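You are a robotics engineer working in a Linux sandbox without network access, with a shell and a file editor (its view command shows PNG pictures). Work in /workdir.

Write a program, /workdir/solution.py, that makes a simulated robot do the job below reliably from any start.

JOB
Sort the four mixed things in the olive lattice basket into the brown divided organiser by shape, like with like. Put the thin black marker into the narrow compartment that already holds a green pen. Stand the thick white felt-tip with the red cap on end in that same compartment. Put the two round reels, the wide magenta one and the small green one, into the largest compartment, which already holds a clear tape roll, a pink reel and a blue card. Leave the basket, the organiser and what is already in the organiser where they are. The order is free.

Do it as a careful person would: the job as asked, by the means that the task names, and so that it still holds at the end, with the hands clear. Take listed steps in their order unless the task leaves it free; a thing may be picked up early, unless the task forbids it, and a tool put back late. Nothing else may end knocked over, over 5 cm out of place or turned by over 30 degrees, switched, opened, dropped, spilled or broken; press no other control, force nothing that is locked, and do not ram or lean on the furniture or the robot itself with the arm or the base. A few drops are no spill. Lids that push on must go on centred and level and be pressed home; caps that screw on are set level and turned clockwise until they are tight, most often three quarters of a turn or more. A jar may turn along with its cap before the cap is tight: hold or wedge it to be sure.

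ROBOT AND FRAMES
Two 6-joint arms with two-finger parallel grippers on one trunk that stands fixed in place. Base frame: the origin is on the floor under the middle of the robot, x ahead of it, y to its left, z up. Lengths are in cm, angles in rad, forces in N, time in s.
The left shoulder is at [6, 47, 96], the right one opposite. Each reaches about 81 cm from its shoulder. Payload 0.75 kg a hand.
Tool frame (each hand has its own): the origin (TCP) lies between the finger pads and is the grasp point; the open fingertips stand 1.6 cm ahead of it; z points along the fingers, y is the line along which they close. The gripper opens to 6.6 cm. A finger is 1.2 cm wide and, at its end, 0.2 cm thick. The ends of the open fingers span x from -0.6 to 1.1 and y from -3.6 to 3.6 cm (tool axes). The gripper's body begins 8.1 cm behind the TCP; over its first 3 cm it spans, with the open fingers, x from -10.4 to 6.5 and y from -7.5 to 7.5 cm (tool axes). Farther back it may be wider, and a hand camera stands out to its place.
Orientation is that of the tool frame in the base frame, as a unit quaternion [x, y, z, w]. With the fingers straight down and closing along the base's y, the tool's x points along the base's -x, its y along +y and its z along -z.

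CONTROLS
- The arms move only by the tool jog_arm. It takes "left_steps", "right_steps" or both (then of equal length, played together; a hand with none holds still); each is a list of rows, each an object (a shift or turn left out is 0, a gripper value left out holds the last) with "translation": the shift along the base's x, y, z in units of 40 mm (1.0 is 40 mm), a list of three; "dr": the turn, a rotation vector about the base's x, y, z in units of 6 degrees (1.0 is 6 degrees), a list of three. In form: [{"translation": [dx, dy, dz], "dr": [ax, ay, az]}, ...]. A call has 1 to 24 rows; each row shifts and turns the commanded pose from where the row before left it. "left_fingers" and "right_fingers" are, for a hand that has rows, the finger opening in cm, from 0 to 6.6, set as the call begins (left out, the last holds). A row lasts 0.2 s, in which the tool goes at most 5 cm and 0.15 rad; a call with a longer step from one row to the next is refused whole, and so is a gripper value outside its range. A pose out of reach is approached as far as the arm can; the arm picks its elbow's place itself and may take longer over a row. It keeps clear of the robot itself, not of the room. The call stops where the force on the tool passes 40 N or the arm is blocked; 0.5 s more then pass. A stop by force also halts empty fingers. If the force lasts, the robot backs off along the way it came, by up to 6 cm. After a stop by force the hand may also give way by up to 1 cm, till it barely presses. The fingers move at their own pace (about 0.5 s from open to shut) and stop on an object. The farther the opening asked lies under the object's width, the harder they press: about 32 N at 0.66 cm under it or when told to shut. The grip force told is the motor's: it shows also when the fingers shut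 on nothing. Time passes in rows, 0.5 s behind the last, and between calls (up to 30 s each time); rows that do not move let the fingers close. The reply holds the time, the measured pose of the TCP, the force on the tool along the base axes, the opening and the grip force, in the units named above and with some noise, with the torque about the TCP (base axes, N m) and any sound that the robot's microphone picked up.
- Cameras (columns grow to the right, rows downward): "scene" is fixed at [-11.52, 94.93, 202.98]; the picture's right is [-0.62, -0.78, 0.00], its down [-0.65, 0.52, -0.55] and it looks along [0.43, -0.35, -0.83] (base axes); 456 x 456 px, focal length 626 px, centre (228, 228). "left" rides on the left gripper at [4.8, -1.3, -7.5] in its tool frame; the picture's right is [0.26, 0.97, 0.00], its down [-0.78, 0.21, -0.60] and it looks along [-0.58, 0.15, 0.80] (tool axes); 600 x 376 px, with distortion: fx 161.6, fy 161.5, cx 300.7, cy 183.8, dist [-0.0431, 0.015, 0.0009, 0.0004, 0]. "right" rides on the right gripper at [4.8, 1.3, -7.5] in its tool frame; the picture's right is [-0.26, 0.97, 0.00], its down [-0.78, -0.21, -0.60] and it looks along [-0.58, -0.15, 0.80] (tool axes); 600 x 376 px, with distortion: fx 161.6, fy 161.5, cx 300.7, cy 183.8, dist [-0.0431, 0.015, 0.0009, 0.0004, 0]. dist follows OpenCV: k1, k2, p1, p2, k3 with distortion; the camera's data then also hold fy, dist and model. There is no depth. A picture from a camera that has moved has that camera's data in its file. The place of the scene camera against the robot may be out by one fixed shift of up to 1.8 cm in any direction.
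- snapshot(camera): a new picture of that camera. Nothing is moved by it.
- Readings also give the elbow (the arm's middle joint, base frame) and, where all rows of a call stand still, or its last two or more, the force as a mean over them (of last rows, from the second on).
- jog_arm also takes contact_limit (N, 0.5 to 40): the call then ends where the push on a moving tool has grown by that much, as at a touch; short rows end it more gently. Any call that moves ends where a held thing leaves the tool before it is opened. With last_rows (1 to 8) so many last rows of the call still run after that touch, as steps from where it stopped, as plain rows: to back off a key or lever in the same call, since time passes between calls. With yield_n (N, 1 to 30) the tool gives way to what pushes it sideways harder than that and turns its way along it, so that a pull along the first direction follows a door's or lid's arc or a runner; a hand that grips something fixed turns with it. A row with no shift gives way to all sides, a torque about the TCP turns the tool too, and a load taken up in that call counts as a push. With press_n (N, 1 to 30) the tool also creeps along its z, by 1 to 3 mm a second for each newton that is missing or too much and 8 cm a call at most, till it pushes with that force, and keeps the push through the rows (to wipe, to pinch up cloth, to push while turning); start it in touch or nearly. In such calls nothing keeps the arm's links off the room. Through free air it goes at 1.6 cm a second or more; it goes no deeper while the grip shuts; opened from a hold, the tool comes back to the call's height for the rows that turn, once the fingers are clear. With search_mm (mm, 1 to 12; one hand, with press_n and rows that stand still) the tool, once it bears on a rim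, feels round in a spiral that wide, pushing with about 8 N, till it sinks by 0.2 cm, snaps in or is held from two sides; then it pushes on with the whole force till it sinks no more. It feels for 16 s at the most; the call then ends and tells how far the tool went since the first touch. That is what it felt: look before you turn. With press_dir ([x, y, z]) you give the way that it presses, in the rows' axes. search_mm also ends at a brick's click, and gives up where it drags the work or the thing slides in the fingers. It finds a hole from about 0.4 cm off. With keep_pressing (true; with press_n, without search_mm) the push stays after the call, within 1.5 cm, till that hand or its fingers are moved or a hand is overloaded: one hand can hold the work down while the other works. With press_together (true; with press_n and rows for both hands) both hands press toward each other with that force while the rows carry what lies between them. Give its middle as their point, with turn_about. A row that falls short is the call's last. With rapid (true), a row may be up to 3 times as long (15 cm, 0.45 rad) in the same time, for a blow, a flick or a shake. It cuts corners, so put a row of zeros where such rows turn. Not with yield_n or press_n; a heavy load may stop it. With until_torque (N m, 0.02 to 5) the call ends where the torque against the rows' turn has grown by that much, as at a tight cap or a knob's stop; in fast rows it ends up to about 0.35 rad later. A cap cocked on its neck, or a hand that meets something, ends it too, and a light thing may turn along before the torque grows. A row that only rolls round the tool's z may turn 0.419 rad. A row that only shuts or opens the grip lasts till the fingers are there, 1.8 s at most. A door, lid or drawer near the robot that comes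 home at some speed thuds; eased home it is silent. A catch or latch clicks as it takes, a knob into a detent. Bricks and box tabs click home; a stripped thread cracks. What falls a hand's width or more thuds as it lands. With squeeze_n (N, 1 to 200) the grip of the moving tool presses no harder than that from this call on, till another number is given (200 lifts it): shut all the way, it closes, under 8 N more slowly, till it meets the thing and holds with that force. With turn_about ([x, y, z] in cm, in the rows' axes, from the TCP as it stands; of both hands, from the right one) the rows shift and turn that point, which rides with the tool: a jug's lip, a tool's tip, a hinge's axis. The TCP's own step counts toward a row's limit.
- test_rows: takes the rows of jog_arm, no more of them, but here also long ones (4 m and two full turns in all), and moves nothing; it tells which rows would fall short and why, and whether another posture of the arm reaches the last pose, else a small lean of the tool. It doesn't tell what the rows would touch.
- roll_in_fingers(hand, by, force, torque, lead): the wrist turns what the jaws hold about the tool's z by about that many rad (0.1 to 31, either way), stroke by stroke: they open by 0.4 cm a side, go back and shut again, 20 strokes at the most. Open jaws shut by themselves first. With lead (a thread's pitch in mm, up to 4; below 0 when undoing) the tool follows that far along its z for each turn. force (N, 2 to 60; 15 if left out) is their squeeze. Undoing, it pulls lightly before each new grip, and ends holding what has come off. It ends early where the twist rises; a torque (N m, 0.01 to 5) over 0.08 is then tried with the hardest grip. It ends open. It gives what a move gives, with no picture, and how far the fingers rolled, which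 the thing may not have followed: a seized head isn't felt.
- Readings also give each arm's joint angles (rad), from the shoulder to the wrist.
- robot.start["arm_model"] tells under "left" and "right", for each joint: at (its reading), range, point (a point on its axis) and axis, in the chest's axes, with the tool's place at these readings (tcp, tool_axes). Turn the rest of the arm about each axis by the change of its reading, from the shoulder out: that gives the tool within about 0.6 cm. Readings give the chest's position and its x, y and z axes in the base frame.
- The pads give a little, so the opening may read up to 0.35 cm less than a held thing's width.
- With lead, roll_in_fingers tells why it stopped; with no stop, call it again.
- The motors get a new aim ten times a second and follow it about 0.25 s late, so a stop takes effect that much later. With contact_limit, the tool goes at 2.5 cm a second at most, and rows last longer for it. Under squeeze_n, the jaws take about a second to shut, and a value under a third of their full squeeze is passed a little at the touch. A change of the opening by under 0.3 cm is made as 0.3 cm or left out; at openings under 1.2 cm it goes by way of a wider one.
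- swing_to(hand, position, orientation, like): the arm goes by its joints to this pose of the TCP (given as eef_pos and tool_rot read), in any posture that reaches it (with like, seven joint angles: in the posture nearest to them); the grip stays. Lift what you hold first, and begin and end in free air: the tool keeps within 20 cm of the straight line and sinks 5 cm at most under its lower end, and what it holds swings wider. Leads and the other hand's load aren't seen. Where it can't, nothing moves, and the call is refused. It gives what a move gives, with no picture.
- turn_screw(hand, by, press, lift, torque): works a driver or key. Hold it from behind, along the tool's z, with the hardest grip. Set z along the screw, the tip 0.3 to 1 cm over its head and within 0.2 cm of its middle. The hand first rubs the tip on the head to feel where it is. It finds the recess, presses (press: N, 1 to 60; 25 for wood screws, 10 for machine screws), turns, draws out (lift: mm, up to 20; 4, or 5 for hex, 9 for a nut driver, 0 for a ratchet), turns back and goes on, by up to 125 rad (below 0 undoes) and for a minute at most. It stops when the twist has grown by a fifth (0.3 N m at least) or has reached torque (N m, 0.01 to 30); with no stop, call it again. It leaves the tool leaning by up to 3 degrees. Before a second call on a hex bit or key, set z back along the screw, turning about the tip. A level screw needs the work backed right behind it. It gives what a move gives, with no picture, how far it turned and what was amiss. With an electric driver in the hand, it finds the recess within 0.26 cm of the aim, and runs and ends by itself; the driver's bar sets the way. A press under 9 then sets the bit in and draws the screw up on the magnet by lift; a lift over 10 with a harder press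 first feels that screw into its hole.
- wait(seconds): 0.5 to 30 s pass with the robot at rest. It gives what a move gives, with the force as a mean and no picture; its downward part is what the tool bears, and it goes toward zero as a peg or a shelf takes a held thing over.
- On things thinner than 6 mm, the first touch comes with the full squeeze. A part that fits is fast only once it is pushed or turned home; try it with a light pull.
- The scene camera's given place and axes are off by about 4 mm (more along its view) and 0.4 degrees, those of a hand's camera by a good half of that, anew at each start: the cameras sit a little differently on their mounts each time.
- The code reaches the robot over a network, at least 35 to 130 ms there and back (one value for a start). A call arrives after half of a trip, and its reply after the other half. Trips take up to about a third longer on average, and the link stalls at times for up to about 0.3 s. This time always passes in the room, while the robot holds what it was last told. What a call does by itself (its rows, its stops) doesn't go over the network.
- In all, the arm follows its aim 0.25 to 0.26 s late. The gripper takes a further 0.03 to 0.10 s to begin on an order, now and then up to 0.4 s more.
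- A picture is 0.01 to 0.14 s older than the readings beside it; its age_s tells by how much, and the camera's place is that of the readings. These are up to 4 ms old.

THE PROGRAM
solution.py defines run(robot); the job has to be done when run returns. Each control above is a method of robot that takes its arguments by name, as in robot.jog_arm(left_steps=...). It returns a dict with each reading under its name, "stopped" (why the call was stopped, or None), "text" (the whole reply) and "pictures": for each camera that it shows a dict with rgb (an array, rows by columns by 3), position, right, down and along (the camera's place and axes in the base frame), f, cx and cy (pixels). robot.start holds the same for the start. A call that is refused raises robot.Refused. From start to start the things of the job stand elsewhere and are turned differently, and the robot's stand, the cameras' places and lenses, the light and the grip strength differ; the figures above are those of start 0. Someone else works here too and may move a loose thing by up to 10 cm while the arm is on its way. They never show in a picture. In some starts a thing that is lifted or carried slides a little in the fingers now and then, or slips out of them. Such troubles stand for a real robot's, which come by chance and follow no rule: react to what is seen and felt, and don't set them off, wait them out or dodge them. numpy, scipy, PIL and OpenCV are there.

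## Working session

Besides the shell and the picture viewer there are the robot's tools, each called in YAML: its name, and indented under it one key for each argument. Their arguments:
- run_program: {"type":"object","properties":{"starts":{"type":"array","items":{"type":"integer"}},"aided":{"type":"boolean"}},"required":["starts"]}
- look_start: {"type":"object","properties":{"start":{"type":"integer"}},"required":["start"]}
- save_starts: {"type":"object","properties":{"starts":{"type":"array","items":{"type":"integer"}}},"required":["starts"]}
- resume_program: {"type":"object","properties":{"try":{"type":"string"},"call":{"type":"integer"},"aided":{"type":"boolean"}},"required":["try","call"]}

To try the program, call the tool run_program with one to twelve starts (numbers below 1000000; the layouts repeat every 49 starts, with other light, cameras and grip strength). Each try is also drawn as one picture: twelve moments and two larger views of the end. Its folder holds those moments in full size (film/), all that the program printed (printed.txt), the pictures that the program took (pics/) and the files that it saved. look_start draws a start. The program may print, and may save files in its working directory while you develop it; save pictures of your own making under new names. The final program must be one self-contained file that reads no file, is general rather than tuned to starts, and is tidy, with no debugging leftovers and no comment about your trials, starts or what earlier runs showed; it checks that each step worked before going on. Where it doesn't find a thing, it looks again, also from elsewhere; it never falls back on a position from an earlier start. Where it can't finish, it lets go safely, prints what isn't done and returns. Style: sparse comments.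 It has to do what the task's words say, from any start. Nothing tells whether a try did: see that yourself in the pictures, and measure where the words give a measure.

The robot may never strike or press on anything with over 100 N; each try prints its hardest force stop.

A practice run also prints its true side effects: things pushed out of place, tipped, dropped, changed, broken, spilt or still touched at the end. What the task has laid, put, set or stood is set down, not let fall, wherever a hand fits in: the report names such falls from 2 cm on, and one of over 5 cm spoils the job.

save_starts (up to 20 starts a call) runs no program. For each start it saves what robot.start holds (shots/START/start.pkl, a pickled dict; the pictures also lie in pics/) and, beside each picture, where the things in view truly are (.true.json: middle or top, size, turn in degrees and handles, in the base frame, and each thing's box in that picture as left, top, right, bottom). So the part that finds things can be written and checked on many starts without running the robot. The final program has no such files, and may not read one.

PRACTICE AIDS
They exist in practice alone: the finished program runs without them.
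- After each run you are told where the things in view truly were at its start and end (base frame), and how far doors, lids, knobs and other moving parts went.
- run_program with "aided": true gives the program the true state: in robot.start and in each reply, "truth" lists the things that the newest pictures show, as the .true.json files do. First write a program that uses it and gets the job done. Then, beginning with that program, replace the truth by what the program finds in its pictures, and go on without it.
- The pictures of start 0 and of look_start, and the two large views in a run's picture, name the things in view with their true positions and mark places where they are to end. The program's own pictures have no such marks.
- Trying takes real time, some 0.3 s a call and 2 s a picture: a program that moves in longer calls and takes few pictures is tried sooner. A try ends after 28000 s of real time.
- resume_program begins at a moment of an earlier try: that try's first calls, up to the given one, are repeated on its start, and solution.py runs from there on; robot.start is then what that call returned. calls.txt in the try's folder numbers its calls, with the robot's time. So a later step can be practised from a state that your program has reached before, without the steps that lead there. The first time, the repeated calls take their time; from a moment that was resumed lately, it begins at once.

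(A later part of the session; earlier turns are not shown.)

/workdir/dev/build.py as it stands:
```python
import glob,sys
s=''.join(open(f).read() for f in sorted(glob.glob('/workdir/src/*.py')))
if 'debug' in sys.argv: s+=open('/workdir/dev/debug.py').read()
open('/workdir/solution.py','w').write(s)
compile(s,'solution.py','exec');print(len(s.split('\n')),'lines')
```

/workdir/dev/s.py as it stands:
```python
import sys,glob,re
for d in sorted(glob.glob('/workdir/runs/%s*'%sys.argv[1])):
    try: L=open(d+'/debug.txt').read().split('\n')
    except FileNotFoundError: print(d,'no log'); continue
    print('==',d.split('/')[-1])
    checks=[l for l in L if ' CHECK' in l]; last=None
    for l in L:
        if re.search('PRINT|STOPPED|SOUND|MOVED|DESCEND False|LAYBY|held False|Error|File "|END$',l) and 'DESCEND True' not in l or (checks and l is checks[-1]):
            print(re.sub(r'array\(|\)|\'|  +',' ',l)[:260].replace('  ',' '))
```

```bash
cd /workdir; python dev/s.py 028 | cut -c1-160; awk '$1>=60 && $1<=185' runs/027_start35/debug.txt | grep -v "track\|VIEW" | cut -c1-190 | head -70; for f in runs/02[5-7]*/debug.txt; do echo -n "$f "; awk '/TAKEN magenta/{t=1} t&&/PLAN/{p=$0} t&&/DESCEND True/{print p; exit}' $f | sed 's/.*PLAN//; s/z \[.*\], \[/ end [/'; done
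```

```text
== 028_start35
 454 c7 LAYBY 2.7 [ 62.53 -52.31 78.49] 1.6s
 478 c23 LAYBY 2.8 [ 62.54 -52.45 78.34] 0.4s
 518 c47 MOVED olive lattice basket [0.4 0. 0. ]
 576 c86 CHECK [( magenta , ( [-1.76, -1.15, 0.8 ] , yaw , 73.0, tilt , 0 , ( green , ( [-1.98, -1.19, 2.6 ] , yaw , -3.0, tilt , 0 , ( red , ( [-11.45, -3.13, 
 582 c87 PRINT placed [ green reel , black marker , magenta reel , white felt-tip ]
 582 c87 END
   60 c26 PRINT INJECT slip magenta reel move 2 at [53.43, -59.17, 87.97] w 0.0
   60 c26 travel TROUBLE the magenta reel slipped out
   60 c26 PRINT Note: the magenta reel slipped out.
   60 c26 STATE sort_one
   66 c28 TRAVEL right [ 53.26 -59.83  95.  ] z [ 0. -0. -1.] q [-0.28  0.48  1.24  0.06  1.41  0.04] left [-0.16 -0.25 -0.36]
   68 c29    fingers 6.60 -> 6.60
   68 c30    find_thing magenta reel True ['c0.84', 1.0] [ 54.87 -60.41  76.8 ] err [-0.13 -0.41 -0.  ] tilt 0.0/0 off [ 1.09  0.1  -0.59 -3.76  0.87 -1.49] 0.1s
   68 c30 GRIP magenta reel 4.7 right [ 53.64 -58.98  78.29] z [ 0. -0. -1.] 3.05 9.1s
   84 c32 TRAVEL right [ 53.64 -58.98  85.29] z [ 0. -0. -1.] q [-0.26  0.59  1.42  0.07  1.13  2.4 ] left [ 0.13 -0.08  0.07]
   85 c33    fingers 3.05 -> 3.00
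   85 c33    reach z 85.3 left [ 0.1  -0.07  0.18] rot 0.1 n 0 lag [-2  4  4  1 -2 -1] F 8 q3 1.42
   87 c35    reach z 81.3 left [-0.    0.16  0.21] rot 0.4 n 1 lag [ 0  7  2  3 -3 -5] F 8 q3 1.44
   89 c37    reach z 79.7 left [0.1  0.05 0.09] rot 0.4 n 1 lag [-2 11  0  1  2  0] F 5 q3 1.44
   92 c40    reach z 78.3 left [ 0.06 -0.02  0.13] rot 0.3 n 3 lag [-2  9  8  0 -2  0] F 20 q3 1.46
   94 c41    fingers 0.00 -> 2.01
   97 c42    reach z 85.3 left [ 0.07 -0.08  0.15] rot 0.3 n 1 lag [ -2  45  16   3 -10  -4] F 9 q3 1.41
   97 c43    held True 0.85 ['0.61/0.09', '0.85/0.33'] was [0.36 1.9  1.37] [-0. -0. -1.] now [0.08 2.01 1.5 ] [ 0.1  -0.   -0.99] w 2.01 err [-0.03 -0.47 -0.15] tilt 5.5/1
   97 c43 TAKEN magenta reel
   97 c43 STATE stow
   97 c43 PLAN cost 5.6 tilt 23 z [ 0.28 -0.28 -0.92] [[-1.7, 0.3, 11.7], [-1.7, 0.3, 9.4], [-1.7, 0.5, 7.6], [-1.9, -0.7, 3.6]]
  111 c46 TRAVEL right [ 48.7  -80.55  89.83] z [ 0.38  0.06 -0.92] q [-0.8   0.57  1.35  0.43  1.01 -2.66] left [-0.09 -0.06 -0.09]
  111 c47    held True 0.80 ['0.80/0.10', '0.79/0.12'] was [0.08 2.01 1.5 ] [ 0.1  -0.   -0.99] now [0.02 2.05 1.45] [ 0.11 -0.01 -0.99] w 2.01 err [-0.11 -0.1  -0.26] tilt 23.0/22
  114 c49    reach z 89.8 left [ 0.07 -0.02 -0.07] rot 0.4 n 2 lag [ 1  9 13 -7 -3 -1] F 18 q3 1.35
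  118 c53    reach z 87.6 left [ 0.07  0.18 -0.06] rot 0.5 n 4 lag [ 0  8 14 -1 -3 -1] F 20 q3 1.38
  118 c54    held True 0.83 ['0.84/0.04', '0.91/0.28'] was [0.02 2.05 1.45] [ 0.11 -0.01 -0.99] now [0.01 2.07 1.41] [ 0.12 -0.01 -0.99] w 2.01 err [ 0.09 -0.18 -0.13] tilt 23.3/22
  120 c55    reach z 87.5 left [-0.13  0.   -0.03] rot 0.6 n 1 lag [ 0 10 12 -6 -5  3] F 3 q3 1.38
  124 c58    reach z 86.6 left [0.01 0.03 0.02] rot 1.1 n 3 lag [ 5 10 -4 -7 -1  0] F 9 q3 1.42
  125 c59    reach z 85.7 left [-0.14  0.03  0.02] rot 0.4 n 1 lag [ 5  7 13 -1 -8  0] F 20 q3 1.40
  125 c60    held True 0.87 ['0.87/0.04', '0.90/0.13'] was [0.01 2.07 1.41] [ 0.12 -0.01 -0.99] now [0.02 2.08 1.37] [ 0.12 -0.01 -0.99] w 2.01 err [ 0.13 -0.01 -0.11] tilt 23.7/23
  126 c61    reach z 85.7 left [-0.02 -0.02 -0.02] rot 0.3 n 1 lag [ 1  9 11 -6 -6  3] F 18 q3 1.40
  130 c64    reach z 84.8 left [ 0.03 -0.05  0.08] rot 0.8 n 3 lag [ 4 16 10 -4 -9  0] F 17 q3 1.42
  132 c66    reach z 83.9 left [ 0.04 -0.    0.09] rot 0.4 n 2 lag [ 1 12  8 -4 -2  0] F 20 q3 1.39
  132 c67    held True 0.85 ['0.85/0.03', '0.87/0.07'] was [0.02 2.08 1.37] [ 0.12 -0.01 -0.99] now [0.   2.09 1.36] [ 0.13 -0.01 -0.99] w 2.01 err [-0.03 -0.06 -0.2 ] tilt 23.5/23
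  134 c68    reach z 83.9 left [0.02 0.   0.03] rot 0.4 n 1 lag [ 0 12  9 -6 -1  0] F 19 q3 1.39
  135 c69    reach z 83.0 left [ 0.03  0.06 -0.02] rot 0.5 n 1 lag [ 0  6 16 -4 -4  1] F 20 q3 1.38
  140 c73    reach z 82.1 left [-0.23  0.18 -0.12] rot 0.6 n 4 lag [ -2  10  13   0 -11  -9] F 15 q3 1.34
  144 c77    reach z 81.6 left [0.05 0.   0.05] rot 0.2 n 4 lag [ 2 12 -1 -4 -2 -5] F 8 q3 1.36
  144 c77 STATE let_go
  146 c78    fingers 2.86 -> 2.90
  148 c80    reach z 82.6 left [0.09 0.09 0.12] rot 1.6 n 2 lag [  1  14  21   0 -15  -3] F 17 q3 1.32
  148 c81 LET GO [-0.95 -2.26  4.95] ['0.27/0.27']
  150 c82    reach z 83.0 left [ 0.04 -0.11  0.12] rot 3.2 n 1 lag [ -2  14  23  -2 -12  -2] F 10 q3 1.30
  151 c83    reach z 83.9 left [ 0.08 -0.03  0.21] rot 0.6 n 1 lag [-3 52 -7 -4  7 -4] F 24 q3 1.39
  153 c85    reach z 84.8 left [-0.01  0.01  0.1 ] rot 1.4 n 2 lag [-1 43 -4 -2  1 -3] F 15 q3 1.37
  154 c86    reach z 85.7 left [-0.13  0.01 -0.17] rot 3.1 n 1 lag [  3  43  19  -4 -10  -3] F 9 q3 1.32
  155 c87    reach z 86.6 left [-0.   -0.06 -0.09] rot 0.3 n 1 lag [ 0 50 -4 -6  3 -3] F 23 q3 1.39
  158 c89    reach z 87.5 left [0.13 0.02 0.16] rot 0.2 n 2 lag [ 2 45  3 -1 -3 -7] F 23 q3 1.38
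  159 c90    reach z 89.7 left [ 0.09  0.03 -0.11] rot 0.3 n 1 lag [-2 48 12  1 -2 -7] F 9 q3 1.34
  159 c90 DESCEND True
  159 c90 STATE check
  166 c92 TRAVEL right [ 44.37 -82.37  95.  ] z [ 0.07 -0.07 -1.  ] q [-0.77  0.55  1.16  0.07  1.34  0.02] left [-0.11  0.01  0.03]
  168 c93    fingers 6.60 -> 6.60
  168 c94    find_settled magenta reel True [1.0, 0.98, 'new'] [ 48.57 -81.73  77.4 ] err [ 0.07 -0.33 -0.  ] tilt 0.1/0 off [ 1.23 -0.43  0.09 -3.62  0.17 -1.6 ] 0.3s
  168 c94 CHECK [('magenta', (array([-1.68, -1.09,  0.8 ]), 'yaw', 73.0, 'tilt', 0))]
  168 c94 STATE sort_one
  174 c95 TRAVEL right [ 58.08 -45.    95.  ] z [ 0.2   0.01 -0.98] q [0.02 0.48 1.29 0.06 1.19 0.03] left [ 0.08 -0.08  0.49]
  174 c96 GRIP green reel 0.9 right [ 61.63 -44.8   78.56] z [ 0.21 -0.12 -0.97] 4.6 2.9s
  184 c98 TRAVEL right [ 61.63 -44.8   85.56] z [ 0.21 -0.12 -0.97] q [ 0.07  0.68  1.26 -0.11  1.   -2.43] left [ 0.06  0.17 -0.21]
runs/025_start15/debug.txt  cost 3.1 tilt 11  end [-1.3, -0.7, 3.0]]
runs/025_start16/debug.txt  cost 3.3 tilt 11  end [-2.0, -0.9, 2.9]]
runs/025_start17/debug.txt  cost 2.9 tilt 11  end [-2.0, -0.4, 3.4]]
runs/025_start18/debug.txt  cost 2.7 tilt 11  end [-1.6, -0.6, 3.0]]
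runs/025_start19/debug.txt  cost 2.3 tilt 11  end [-1.4, -0.6, 3.0]]
runs/025_start22/debug.txt  cost 2.1 tilt 11  end [-2.2, -0.6, 3.2]]
runs/025_start229/debug.txt  cost 3.6 tilt 23  end [-2.5, -0.4, 3.2]]
runs/025_start24/debug.txt  cost 2.0 tilt 11  end [-2.3, -0.6, 3.1]]
runs/025_start26/debug.txt  cost 3.9 tilt 11  end [-1.4, -0.4, 3.1]]
runs/025_start27/debug.txt  cost 2.5 tilt 11  end [-1.3, -0.6, 2.9]]
runs/025_start29/debug.txt  cost 2.0 tilt 11  end [-2.3, -0.6, 3.1]]
runs/025_start30/debug.txt  cost 2.1 tilt 11  end [-2.3, -0.6, 3.1]]
runs/026_start140/debug.txt  cost 3.7 tilt 11  end [-2.2, -0.7, 3.0]]
runs/026_start149/debug.txt  cost 3.4 tilt 23  end [-1.4, -0.4, 3.0]]
runs/026_start150/debug.txt  cost 3.3 tilt 11  end [-2.3, -0.7, 3.0]]
runs/026_start155/debug.txt  cost 2.8 tilt 11  end [-2.0, -0.7, 3.1]]
runs/026_start167/debug.txt  cost 3.3 tilt 11  end [-1.4, -0.6, 3.0]]
runs/026_start170/debug.txt  cost 15.3 tilt 34  end [-1.1, 0.8, 4.8]]
runs/026_start172/debug.txt  cost 2.2 tilt 11  end [-2.2, -0.6, 3.2]]
runs/026_start175/debug.txt  cost 7.5 tilt 34  end [-1.6, -0.1, 4.9]]
runs/026_start21/debug.txt  cost 2.5 tilt 11  end [-1.7, -0.6, 3.0]]
runs/026_start33/debug.txt  cost 6.5 tilt 23  end [-1.9, -0.3, 3.2]]
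runs/026_start45/debug.txt  cost 2.2 tilt 11  end [-1.4, -0.6, 3.0]]
runs/026_start46/debug.txt  cost 3.4 tilt 11  end [-2.3, -0.6, 3.0]]
runs/027_start31/debug.txt  cost 2.0 tilt 11  end [-2.3, -0.6, 3.1]]
runs/027_start32/debug.txt  cost 2.7 tilt 11  end [-2.3, -0.6, 3.1]]
runs/027_start34/debug.txt  cost 3.7 tilt 11  end [-2.0, -0.3, 3.7]]
runs/027_start35/debug.txt  cost 5.6 tilt 23  end [-1.9, -0.7, 3.6]]
runs/027_start36/debug.txt  cost 5.2 tilt 23  end [-2.0, -0.6, 3.4]]
runs/027_start37/debug.txt  cost 2.3 tilt 11  end [-1.6, -0.7, 3.0]]
```

```bash
cd /workdir && wc -l src/*.py && ls runs | tail -5
```

```text
  138 src/a_base.py
  132 src/b_shapes.py
  176 src/c_view.py
  254 src/d_items.py
   49 src/e_kin.py
   72 src/f_belief.py
  124 src/g_search.py
  194 src/h_arm.py
  206 src/i_room.py
  238 src/j_plan.py
  341 src/k_job.py
 1924 total
027_start34
027_start35
027_start36
027_start37
028_start35
```

```bash
cd /workdir && python dev/build.py && wc -l solution.py && sed -n 1,420p solution.py
```

```text
1925 lines
1924 solution.py
import copy
import functools
import itertools
import operator
from collections import namedtuple

import cv2
import numpy as np
from scipy.spatial.transform import Rotation

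UP = np.array([0.0, 0.0, 1.0])
TABLE = 76.0
TRUNK = ((-20, -55, 70), (16, 55, 82))
first = operator.itemgetter(0)


# ---------------------------------------------------------------- geometry

def unit(v):
    v = np.asarray(v, float)
    return v / np.maximum(np.linalg.norm(v, axis=-1, keepdims=True), 1e-9)


def rot(v):
    return cv2.Rodrigues(np.asarray(v, float))[0]


def rotvec(r):
    return Rotation.from_matrix(r).as_rotvec()


def pose(p=(0, 0, 0), r=None):
    t = np.eye(4)
    t[:3, 3] = p
    if r is not None:
        t[:3, :3] = r
    return t


def flat_pose(x, y, yaw, z=TABLE):
    return pose((x, y, z), rot(yaw * UP))


def inv(t):
    return pose(-t[:3, :3].T @ t[:3, 3], t[:3, :3].T)


def apply(t, pts):
    return np.asarray(pts, float) @ t[:3, :3].T + t[:3, 3]


def shifted(t, d):
    return pose(t[:3, 3] + d, t[:3, :3])


def nudged(t, d):
    """t shifted by d[:3] and turned about its own origin by d[3:], in the outer axes."""
    return pose(t[:3, 3] + d[:3], rot(d[3:]) @ t[:3, :3])


def gap(a, b):
    """The d with nudged(a, d) == b."""
    return np.r_[b[:3, 3] - a[:3, 3], rotvec(b[:3, :3] @ a[:3, :3].T)]


def apart(a, b):
    return np.linalg.norm(gap(a, b) * (1, 1, 1, 5, 5, 5))


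def axes(x, z):
    z = unit(z)
    x = unit(x - z * np.dot(x, z))
    return np.c_[x, np.cross(z, x), z]


def heading(a):
    return np.array([np.cos(a), np.sin(a), 0.0])


def line(a, b, step):
    a, b = np.asarray(a, float), np.asarray(b, float)
    n = max(1, int(round(np.linalg.norm(b - a) / step)))
    return a + (np.arange(n)[:, None] + 0.5) / n * (b - a)


def ring(radius, z, n=48):
    a = np.arange(n) * 2 * np.pi / n
    return np.c_[radius * np.cos(a), radius * np.sin(a), np.full(n, z)]


def at_height(poly, z):
    return np.c_[poly, np.full(len(poly), z)]


def on_level(grid, z):
    return np.dstack([grid, np.full(grid.shape[:2], z)])


def corners(lo, hi):
    return np.array(list(itertools.product(*zip(lo, hi))), float)


def sides(poly):
    return zip(poly, np.roll(poly, -1, axis=0))


def both(a, b):
    """Signed distance to the common part of two shapes that meet at a right angle."""
    return np.hypot(np.maximum(a, 0), np.maximum(b, 0)) + np.minimum(np.maximum(a, b), 0)


def span(x, lo, hi):
    return np.maximum(lo - x, x - hi)


def polygon_gap(p, poly):
    """Signed distance to a convex anticlockwise polygon."""
    d = [(p[..., :2] - a) @ unit([b[1] - a[1], a[0] - b[0]]) for a, b in sides(np.asarray(poly, float))]
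    return np.max(d, axis=0)


def box_gap(p, lo, hi):
    d = span(p, np.array(lo), np.array(hi))
    return both(both(d[..., 0], d[..., 1]), d[..., 2])


def rod_gap(p, a, b, radius):
    a, b = np.asarray(a, float), np.asarray(b, float)
    s = np.clip((p - a) @ (b - a) / np.dot(b - a, b - a), 0, 1)
    return np.linalg.norm(p - a - s[..., None] * (b - a), axis=-1) - radius


def drum_gap(p, middle, axis, radius, length):
    h = (p - middle) @ axis
    r = np.linalg.norm(p - middle - h[..., None] * axis, axis=-1)
    return both(r - radius, np.abs(h) - length / 2)


# ---------------------------------------------------------------- the gripper's shape (tool frame)

TIP = np.array([0.32, 0.0, 1.6])
# Sections of a finger: distance behind the tip, x from, x to, inner and outer y beyond half the opening.
FINGER = np.array([[0.0, -0.16, 0.80, 0.00, 0.22],
                   [2.5, -1.02, 1.32, 0.22, 1.27],
                   [4.6, -1.74, 1.80, 0.41, 2.10],
                   [5.3, -1.98, 2.25, 0.48, 2.35],
                   [5.8, -2.15, 2.55, 0.52, 2.50],
                   [6.3, -2.35, 2.60, 0.56, 2.58],
                   [6.9, -2.45, 2.50, 0.62, 2.60],
                   [7.3, -2.00, 2.20, 0.65, 2.60],
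                   [9.2, -2.00, 2.20, 0.70, 2.60]])
# Rail, motor, wrist, camera, camera stalk, bracket and the block on it.
BODY = [((-2.3, -7.6, -10.3), (2.3, 7.6, -7.5)), ((-3.4, -3.0, -14.0), (3.4, 3.0, -8.8)),
        ((-3.0, -3.8, -23.0), (3.0, 3.8, -14.0)), ((4.0, -2.5, -9.4), (6.5, 2.5, -7.1)),
        ((2.3, -1.8, -9.4), (4.0, 1.8, -8.2)), ((-6.0, -2.0, -13.6), (-3.4, 2.0, -11.2)),
        ((-10.5, -2.4, -14.2), (-6.0, 2.4, -10.0))]


def finger_sections(width, side):
    return np.array([[(x, side * (width / 2 + y), TIP[2] - d) for x, y in ((x0, y0), (x1, y0), (x1, y1), (x0, y1))]
                     for d, x0, x1, y0, y1 in FINGER])


@functools.lru_cache(maxsize=64)
def finger_points(width, step=0.45):
    pts = []
    for side in (1, -1):
        sections = finger_sections(width, side)
        for lo, hi in zip(sections, sections[1:]):
            coarse = step * (1 if lo[0, 2] > -3.5 else 2)
            for s in np.linspace(0, 1, int(np.ceil((lo[0, 2] - hi[0, 2]) / coarse)), endpoint=False):
                loop = lo + s * (hi - lo)
                pts += [loop] + [line(a, b, 2 * coarse) for a, b in sides(loop) if np.linalg.norm(b - a) > 1]
    return np.concatenate(pts)


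def body_points(step=1.3):
    pts = []
    for lo, hi in BODY:
        p = np.array(list(itertools.product(*[np.linspace(a, b, 1 + int(np.ceil((b - a) / step)))
                                              for a, b in zip(lo, hi)])))
        pts.append(p[box_gap(p, lo, hi) > -1e-6])
    return np.concatenate(pts)


BODY_POINTS = body_points()


def fingertip_edges(width):
    edges = Edges()
    for side in (1, -1):
        tip, back = finger_sections(width, side)[:2]
        for a, b in ((tip[0], tip[1]), (back[0], tip[0]), (tip[2], back[2])):
            a, b = (b, a) if side > 0 else (a, b)
            edges.add_line(a + 0.08 * (b - a), b + 0.08 * (a - b), DARK, 0.14)
    return edges


def blot(view, points, margin=3):
    """Takes the outline of a convex set of points (camera frame) out of the picture's free part."""
    points = points[points[:, 2] > 0.2]
    if len(points) > 2:
        hull = cv2.convexHull(np.int32(np.round(view.pixels(points))))
        cv2.fillConvexPoly(view.free, hull, 0)
        cv2.polylines(view.free, [hull], True, 0, 2 * margin)


def blot_fingers(view, width, mount):
    for side in (1, -1):
        sections = finger_sections(width, side)
        for lo, hi in zip(sections, sections[1:]):
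            outline = np.concatenate([line(a, b, 0.2) for loop in (lo, hi) for a, b in sides(loop)] + [lo, hi])
            blot(view, apply(inv(mount), outline))
    view.free[-36:] = 0


# ---------------------------------------------------------------- the organiser
# Its frame lies on the table under the middle of the largest compartment, x away from the pen slot.

RIM, FLOOR = 6.6, 0.6
OUTER = np.array([(-13.3, -5.1), (9.05, -5.82), (9.1, 11.52), (-12.16, 13.03)])
SLOT = np.array([(-12.16, -3.8), (-8.44, -3.99), (-8.0, 4.68), (-11.61, 4.84)])
LARGE = np.array([(-7.27, -4.01), (6.97, -4.5), (7.01, 3.87), (-6.88, 4.65)])
STICK_BINS = (np.array([(-10.45, 7.27), (-0.09, 6.71), (0.11, 10.8), (-9.8, 11.37)]),
              np.array([(0.51, 6.63), (7.91, 6.19), (7.91, 10.23), (0.71, 10.64)]))
RIBBON = np.array([(-10.43, 3.72), (-2.37, -4.86), (-1.83, -4.41), (-9.9, 4.22)])
CARD = np.array([(-6.99, 2.65, 0.6), (-1.99, 2.22, 0.6), (-1.72, 4.96, 9.18), (-6.71, 5.11, 9.28)])
GREEN_PEN = ((-9.17, 2.03, 1.15), (-9.5, -4.27, 7.45), 0.4)
TAPE = (np.array([3.03, -0.18, 4.6]), unit([1, 0, 0]), 4.05, 2.2)
STICKS = (((5.5, 6.2, 5.5), (9.2, 10.2, 8.7)), ((-3.2, 6.6, 5.5), (1.2, 10.6, 7.9)),
          ((-10.4, 7.0, 5.5), (-8.8, 10.4, 7.2)), ((-7.8, 10.4, 5.5), (-4.6, 11.9, 8.3)))


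def walls_gap(p):
    hollow = np.min([polygon_gap(p, c) for c in (SLOT, LARGE) + STICK_BINS], axis=0)
    return both(np.maximum(polygon_gap(p, OUTER), -hollow), p[..., 2] - RIM)


def ribbon_gap(p):
    return both(polygon_gap(p, RIBBON), span(p[..., 2], RIM - 0.05, RIM + 0.35))


def contents_gap(p):
    frame = pose(CARD.mean(axis=0), axes(CARD[1] - CARD[0], np.cross(CARD[1] - CARD[0], CARD[3] - CARD[0])))
    card = box_gap(apply(inv(frame), p), (-2.55, -4.55, -0.1), (2.55, 4.55, 0.1))
    return np.min([card, drum_gap(p, *TAPE), rod_gap(p, *GREEN_PEN)] + [box_gap(p, *b) for b in STICKS], axis=0)


def organiser_gap(p):
    return np.min([walls_gap(p), ribbon_gap(p), contents_gap(p)], axis=0)


def add_prism_outline(edges, poly, low, high, eye, colour):
    faces = [np.cross(np.r_[b - a, 0], UP) @ (eye - np.r_[a, 0]) > 0 for a, b in sides(poly)]
    for i, (a, b) in enumerate(sides(poly)):
        z = low if faces[i] else high
        a, b = a + 0.8 * unit(b - a), b + 0.8 * unit(a - b)
        edges.add_line(np.r_[a, z], np.r_[b, z], colour, 0.5)


def organiser_edges(eye):
    edges = Edges()
    for hollow in (SLOT, LARGE) + STICK_BINS:
        edges.add_loop(at_height(hollow, RIM)[::-1], BRIGHT)
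    edges.keep(ribbon_gap(edges.p) > 0.25)
    edges.add_loop(at_height(RIBBON, RIM + 0.03), PINK, 0.3)
    add_prism_outline(edges, OUTER, 0.2, RIM - 0.2, eye, BROWN)
    return edges.keep(unhidden(edges.p, eye, lambda p: contents_gap(p) - 0.2, start=0.0))


# ---------------------------------------------------------------- pictures and edge fitting

# Colour directions (RGB) in which a surface stands out from what lies beside it.
BRIGHT = np.array([0.33, 0.33, 0.33])
DARK = -BRIGHT
BROWN = np.array([1.0, 0.0, -1.0])
OLIVE = np.array([0.1, 0.2, -0.9])
PINK = np.array([0.7, -1.0, 0.7])
MAGENTA = np.array([0.5, -0.6, 0.6])
GREEN = np.array([-1.0, 0.9, 0.0])
RED = np.array([0.9, -0.9, 0.0])
WHITE = np.array([0.0, 0.1, 0.7])


def sample(img, uv, border=0):
    flat = np.asarray(uv, np.float32).reshape(-1, 2)
    padded = np.pad(flat, ((0, 256 - len(flat) % 256), (0, 0))).reshape(-1, 256, 2)
    out = cv2.remap(img, padded, None, cv2.INTER_LINEAR, borderValue=[border] * 4)
    return out.reshape((-1,) + img.shape[2:])[:len(flat)].reshape(uv.shape[:-1] + img.shape[2:])


class View:
    """A picture with its lens, its place and its colour slopes."""

    def __init__(self, pic):
        self.rgb = np.asarray(pic["rgb"], np.float32)
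        self.f = np.array([pic["f"], pic.get("fy", pic["f"])])
        self.centre = np.array([pic["cx"], pic["cy"]])
        self.dist = np.array(pic.get("dist", np.zeros(5)), float)
        self.given_place = pose(pic["position"], axes(np.array(pic["right"]), pic["along"]))
        self.owner = self.joints = None
        self.free = np.ones(self.rgb.shape[:2], np.float32)
        soft = cv2.GaussianBlur(self.rgb, (0, 0), 0.7)
        level = cv2.GaussianBlur(self.rgb, (0, 0), 4) + 25
        self.slope = [cv2.Sobel(soft, cv2.CV_32F, dx, 1 - dx) / (8 * level) for dx in (1, 0)]

    def attach(self, owner):
        """From now on the camera's place follows what is known of its owner."""
        self.owner, self.joints = owner, owner.joints

    @property
    def place(self):
        return self.owner.camera(self.joints) if self.owner else self.given_place

    def hide(self, hulls, margin=2):
        for hull in hulls:
            blot(self, apply(inv(self.place), hull), margin)

    def without(self, hulls, margin=1):
        view = copy.copy(self)
        view.free = self.free.copy()
        view.hide(hulls, margin)
        return view

    def pixels(self, p):
        """Pixels of points given in the camera's own frame; far outside for those out of sight."""
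        z = np.maximum(p[..., 2], 1e-3)
        x, y = p[..., 0] / z, p[..., 1] / z
        k1, k2, p1, p2, k3 = self.dist
        r = np.minimum(x * x + y * y, 7)
        g = 1 + r * (k1 + r * (k2 + r * k3))
        xy = np.stack([x * g + 2 * p1 * x * y + p2 * (r + 2 * x * x),
                       y * g + 2 * p2 * x * y + p1 * (r + 2 * y * y)], -1)
        return np.clip(self.centre + self.f * xy, -5000, 5000)

    def project(self, p):
        return self.pixels(apply(inv(self.place), p))

    def sees(self, p):
        return sample(self.free, self.project(p)) > 0.99


class Edges:
    """Points on a model's edges. Seen from the camera, the coloured side lies left of the tangent."""

    def __init__(self):
        self.p, self.t, self.colour = np.zeros((3, 0, 3))

    def add(self, p, t, colour):
        self.p = np.r_[self.p, p]
        self.t = np.r_[self.t, np.broadcast_to(unit(t), p.shape)]
        self.colour = np.r_[self.colour, np.broadcast_to(colour, p.shape)]

    def add_facing(self, p, t, inward, eye, colour):
        left = np.sum(np.cross(eye - p, t) * inward, axis=1, keepdims=True)
        self.add(p, np.where(left > 0, 1, -1) * t, colour)

    def add_line(self, a, b, colour, step=0.4):
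        self.add(line(a, b, step), np.subtract(b, a), colour)

    def add_loop(self, poly, colour, step=0.4):
        for a, b in sides(poly):
            self.add_line(a, b, colour, step)

    def keep(self, mask):
        self.p, self.t, self.colour = self.p[mask], self.t[mask], self.colour[mask]
        return self


def unhidden(p, eye, gap_of, reach=12.0, start=0.6, depth=0.08):
    """Which points have a line of sight to the eye past the solid with signed distance gap_of."""
    way = eye - p
    s = np.minimum(np.arange(start, reach, 0.3)[None], np.linalg.norm(way, axis=1)[:, None])
    return gap_of(p[:, None] + s[..., None] * unit(way)[:, None]).min(axis=1, initial=9) > -depth


def edge_profiles(view, edges, to_camera, offsets):
    uv = view.pixels(apply(to_camera, edges.p))
    t = unit(view.pixels(apply(to_camera, edges.p + 0.05 * edges.t)) - uv)
    normal = np.c_[t[:, 1], -t[:, 0]]
    spots = uv[:, None] + offsets[None, :, None] * normal[:, None]
    slope = sum(sample(g, spots) * normal[:, None, i:i + 1] for i, g in enumerate(view.slope))
    strength = np.einsum("nkc,nc->nk", slope, edges.colour) * (sample(view.free, spots) > 0.5)
    return uv, normal, strength


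def settle(view, edges, placing, sigma, d, reaches, roughness):
    """Draws the model's edges onto the picture's; placing(d) takes the model to the camera's frame."""
    info = np.diag(sigma ** -2.0)
    rows = np.arange(len(edges.p))
    for reach in reaches:
        step = max(0.5, reach / 8)
        offsets = np.arange(-2 * reach - step, 2 * reach + step + 1e-6, step)
        uv, normal, s = edge_profiles(view, edges, placing(d), offsets)
        mid = s[:, 1:-1]
        worth = np.where((mid >= s[:, :-2]) & (mid > s[:, 2:]), np.minimum(mid, 0.1 + 0.3 * mid), 0)
        k = np.argmax(worth * np.exp(-0.5 * (offsets[1:-1] / reach) ** 2), axis=1) + 1
        a, b, c = s[rows, k - 1], s[rows, k], s[rows, k + 1]
        miss = offsets[k] + step * np.clip(0.5 * (a - c) / np.minimum(a - 2 * b + c, -1e-6), -1, 1)
        trust = np.clip((worth[rows, k - 1] - 0.015) / 0.06, 0, 1)
        jac = np.stack([np.sum((view.pixels(apply(placing(d + 1e-3 * e), edges.p)) - uv) * normal, 1) / 1e-3
                        for e in np.eye(len(d))], 1)
        scale = max(0.6 * roughness, 0.4 * reach)
        move = np.zeros(len(d))
        for width in (2.5 * scale, 1.5 * scale, scale):
            w = trust / (1 + ((miss - jac @ move) / width) ** 2) ** 2 / (2 * scale) ** 2
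            info = jac.T @ (jac * w[:, None]) + np.diag(sigma ** -2.0)
            move = np.linalg.solve(info, jac.T @ (w * miss) - d / sigma ** 2)
        d = d + move
    return d, np.linalg.inv(info)


def edge_match(view, edges, to_camera):
    """The share of the model's edges that the picture bears out."""
    s = edge_profiles(view, edges, to_camera, np.array([-0.7, 0, 0.7]))[2].max(axis=1)
    return float(np.mean(np.clip(s / 0.08, 0, 1)))


def fit(view, edges_from, placing, sigma, tries=1, reach=4.0, roughness=1.0):
    """Best placing(d) within the spread sigma. Returns d, the match (0 to 1) and d's covariance."""
```

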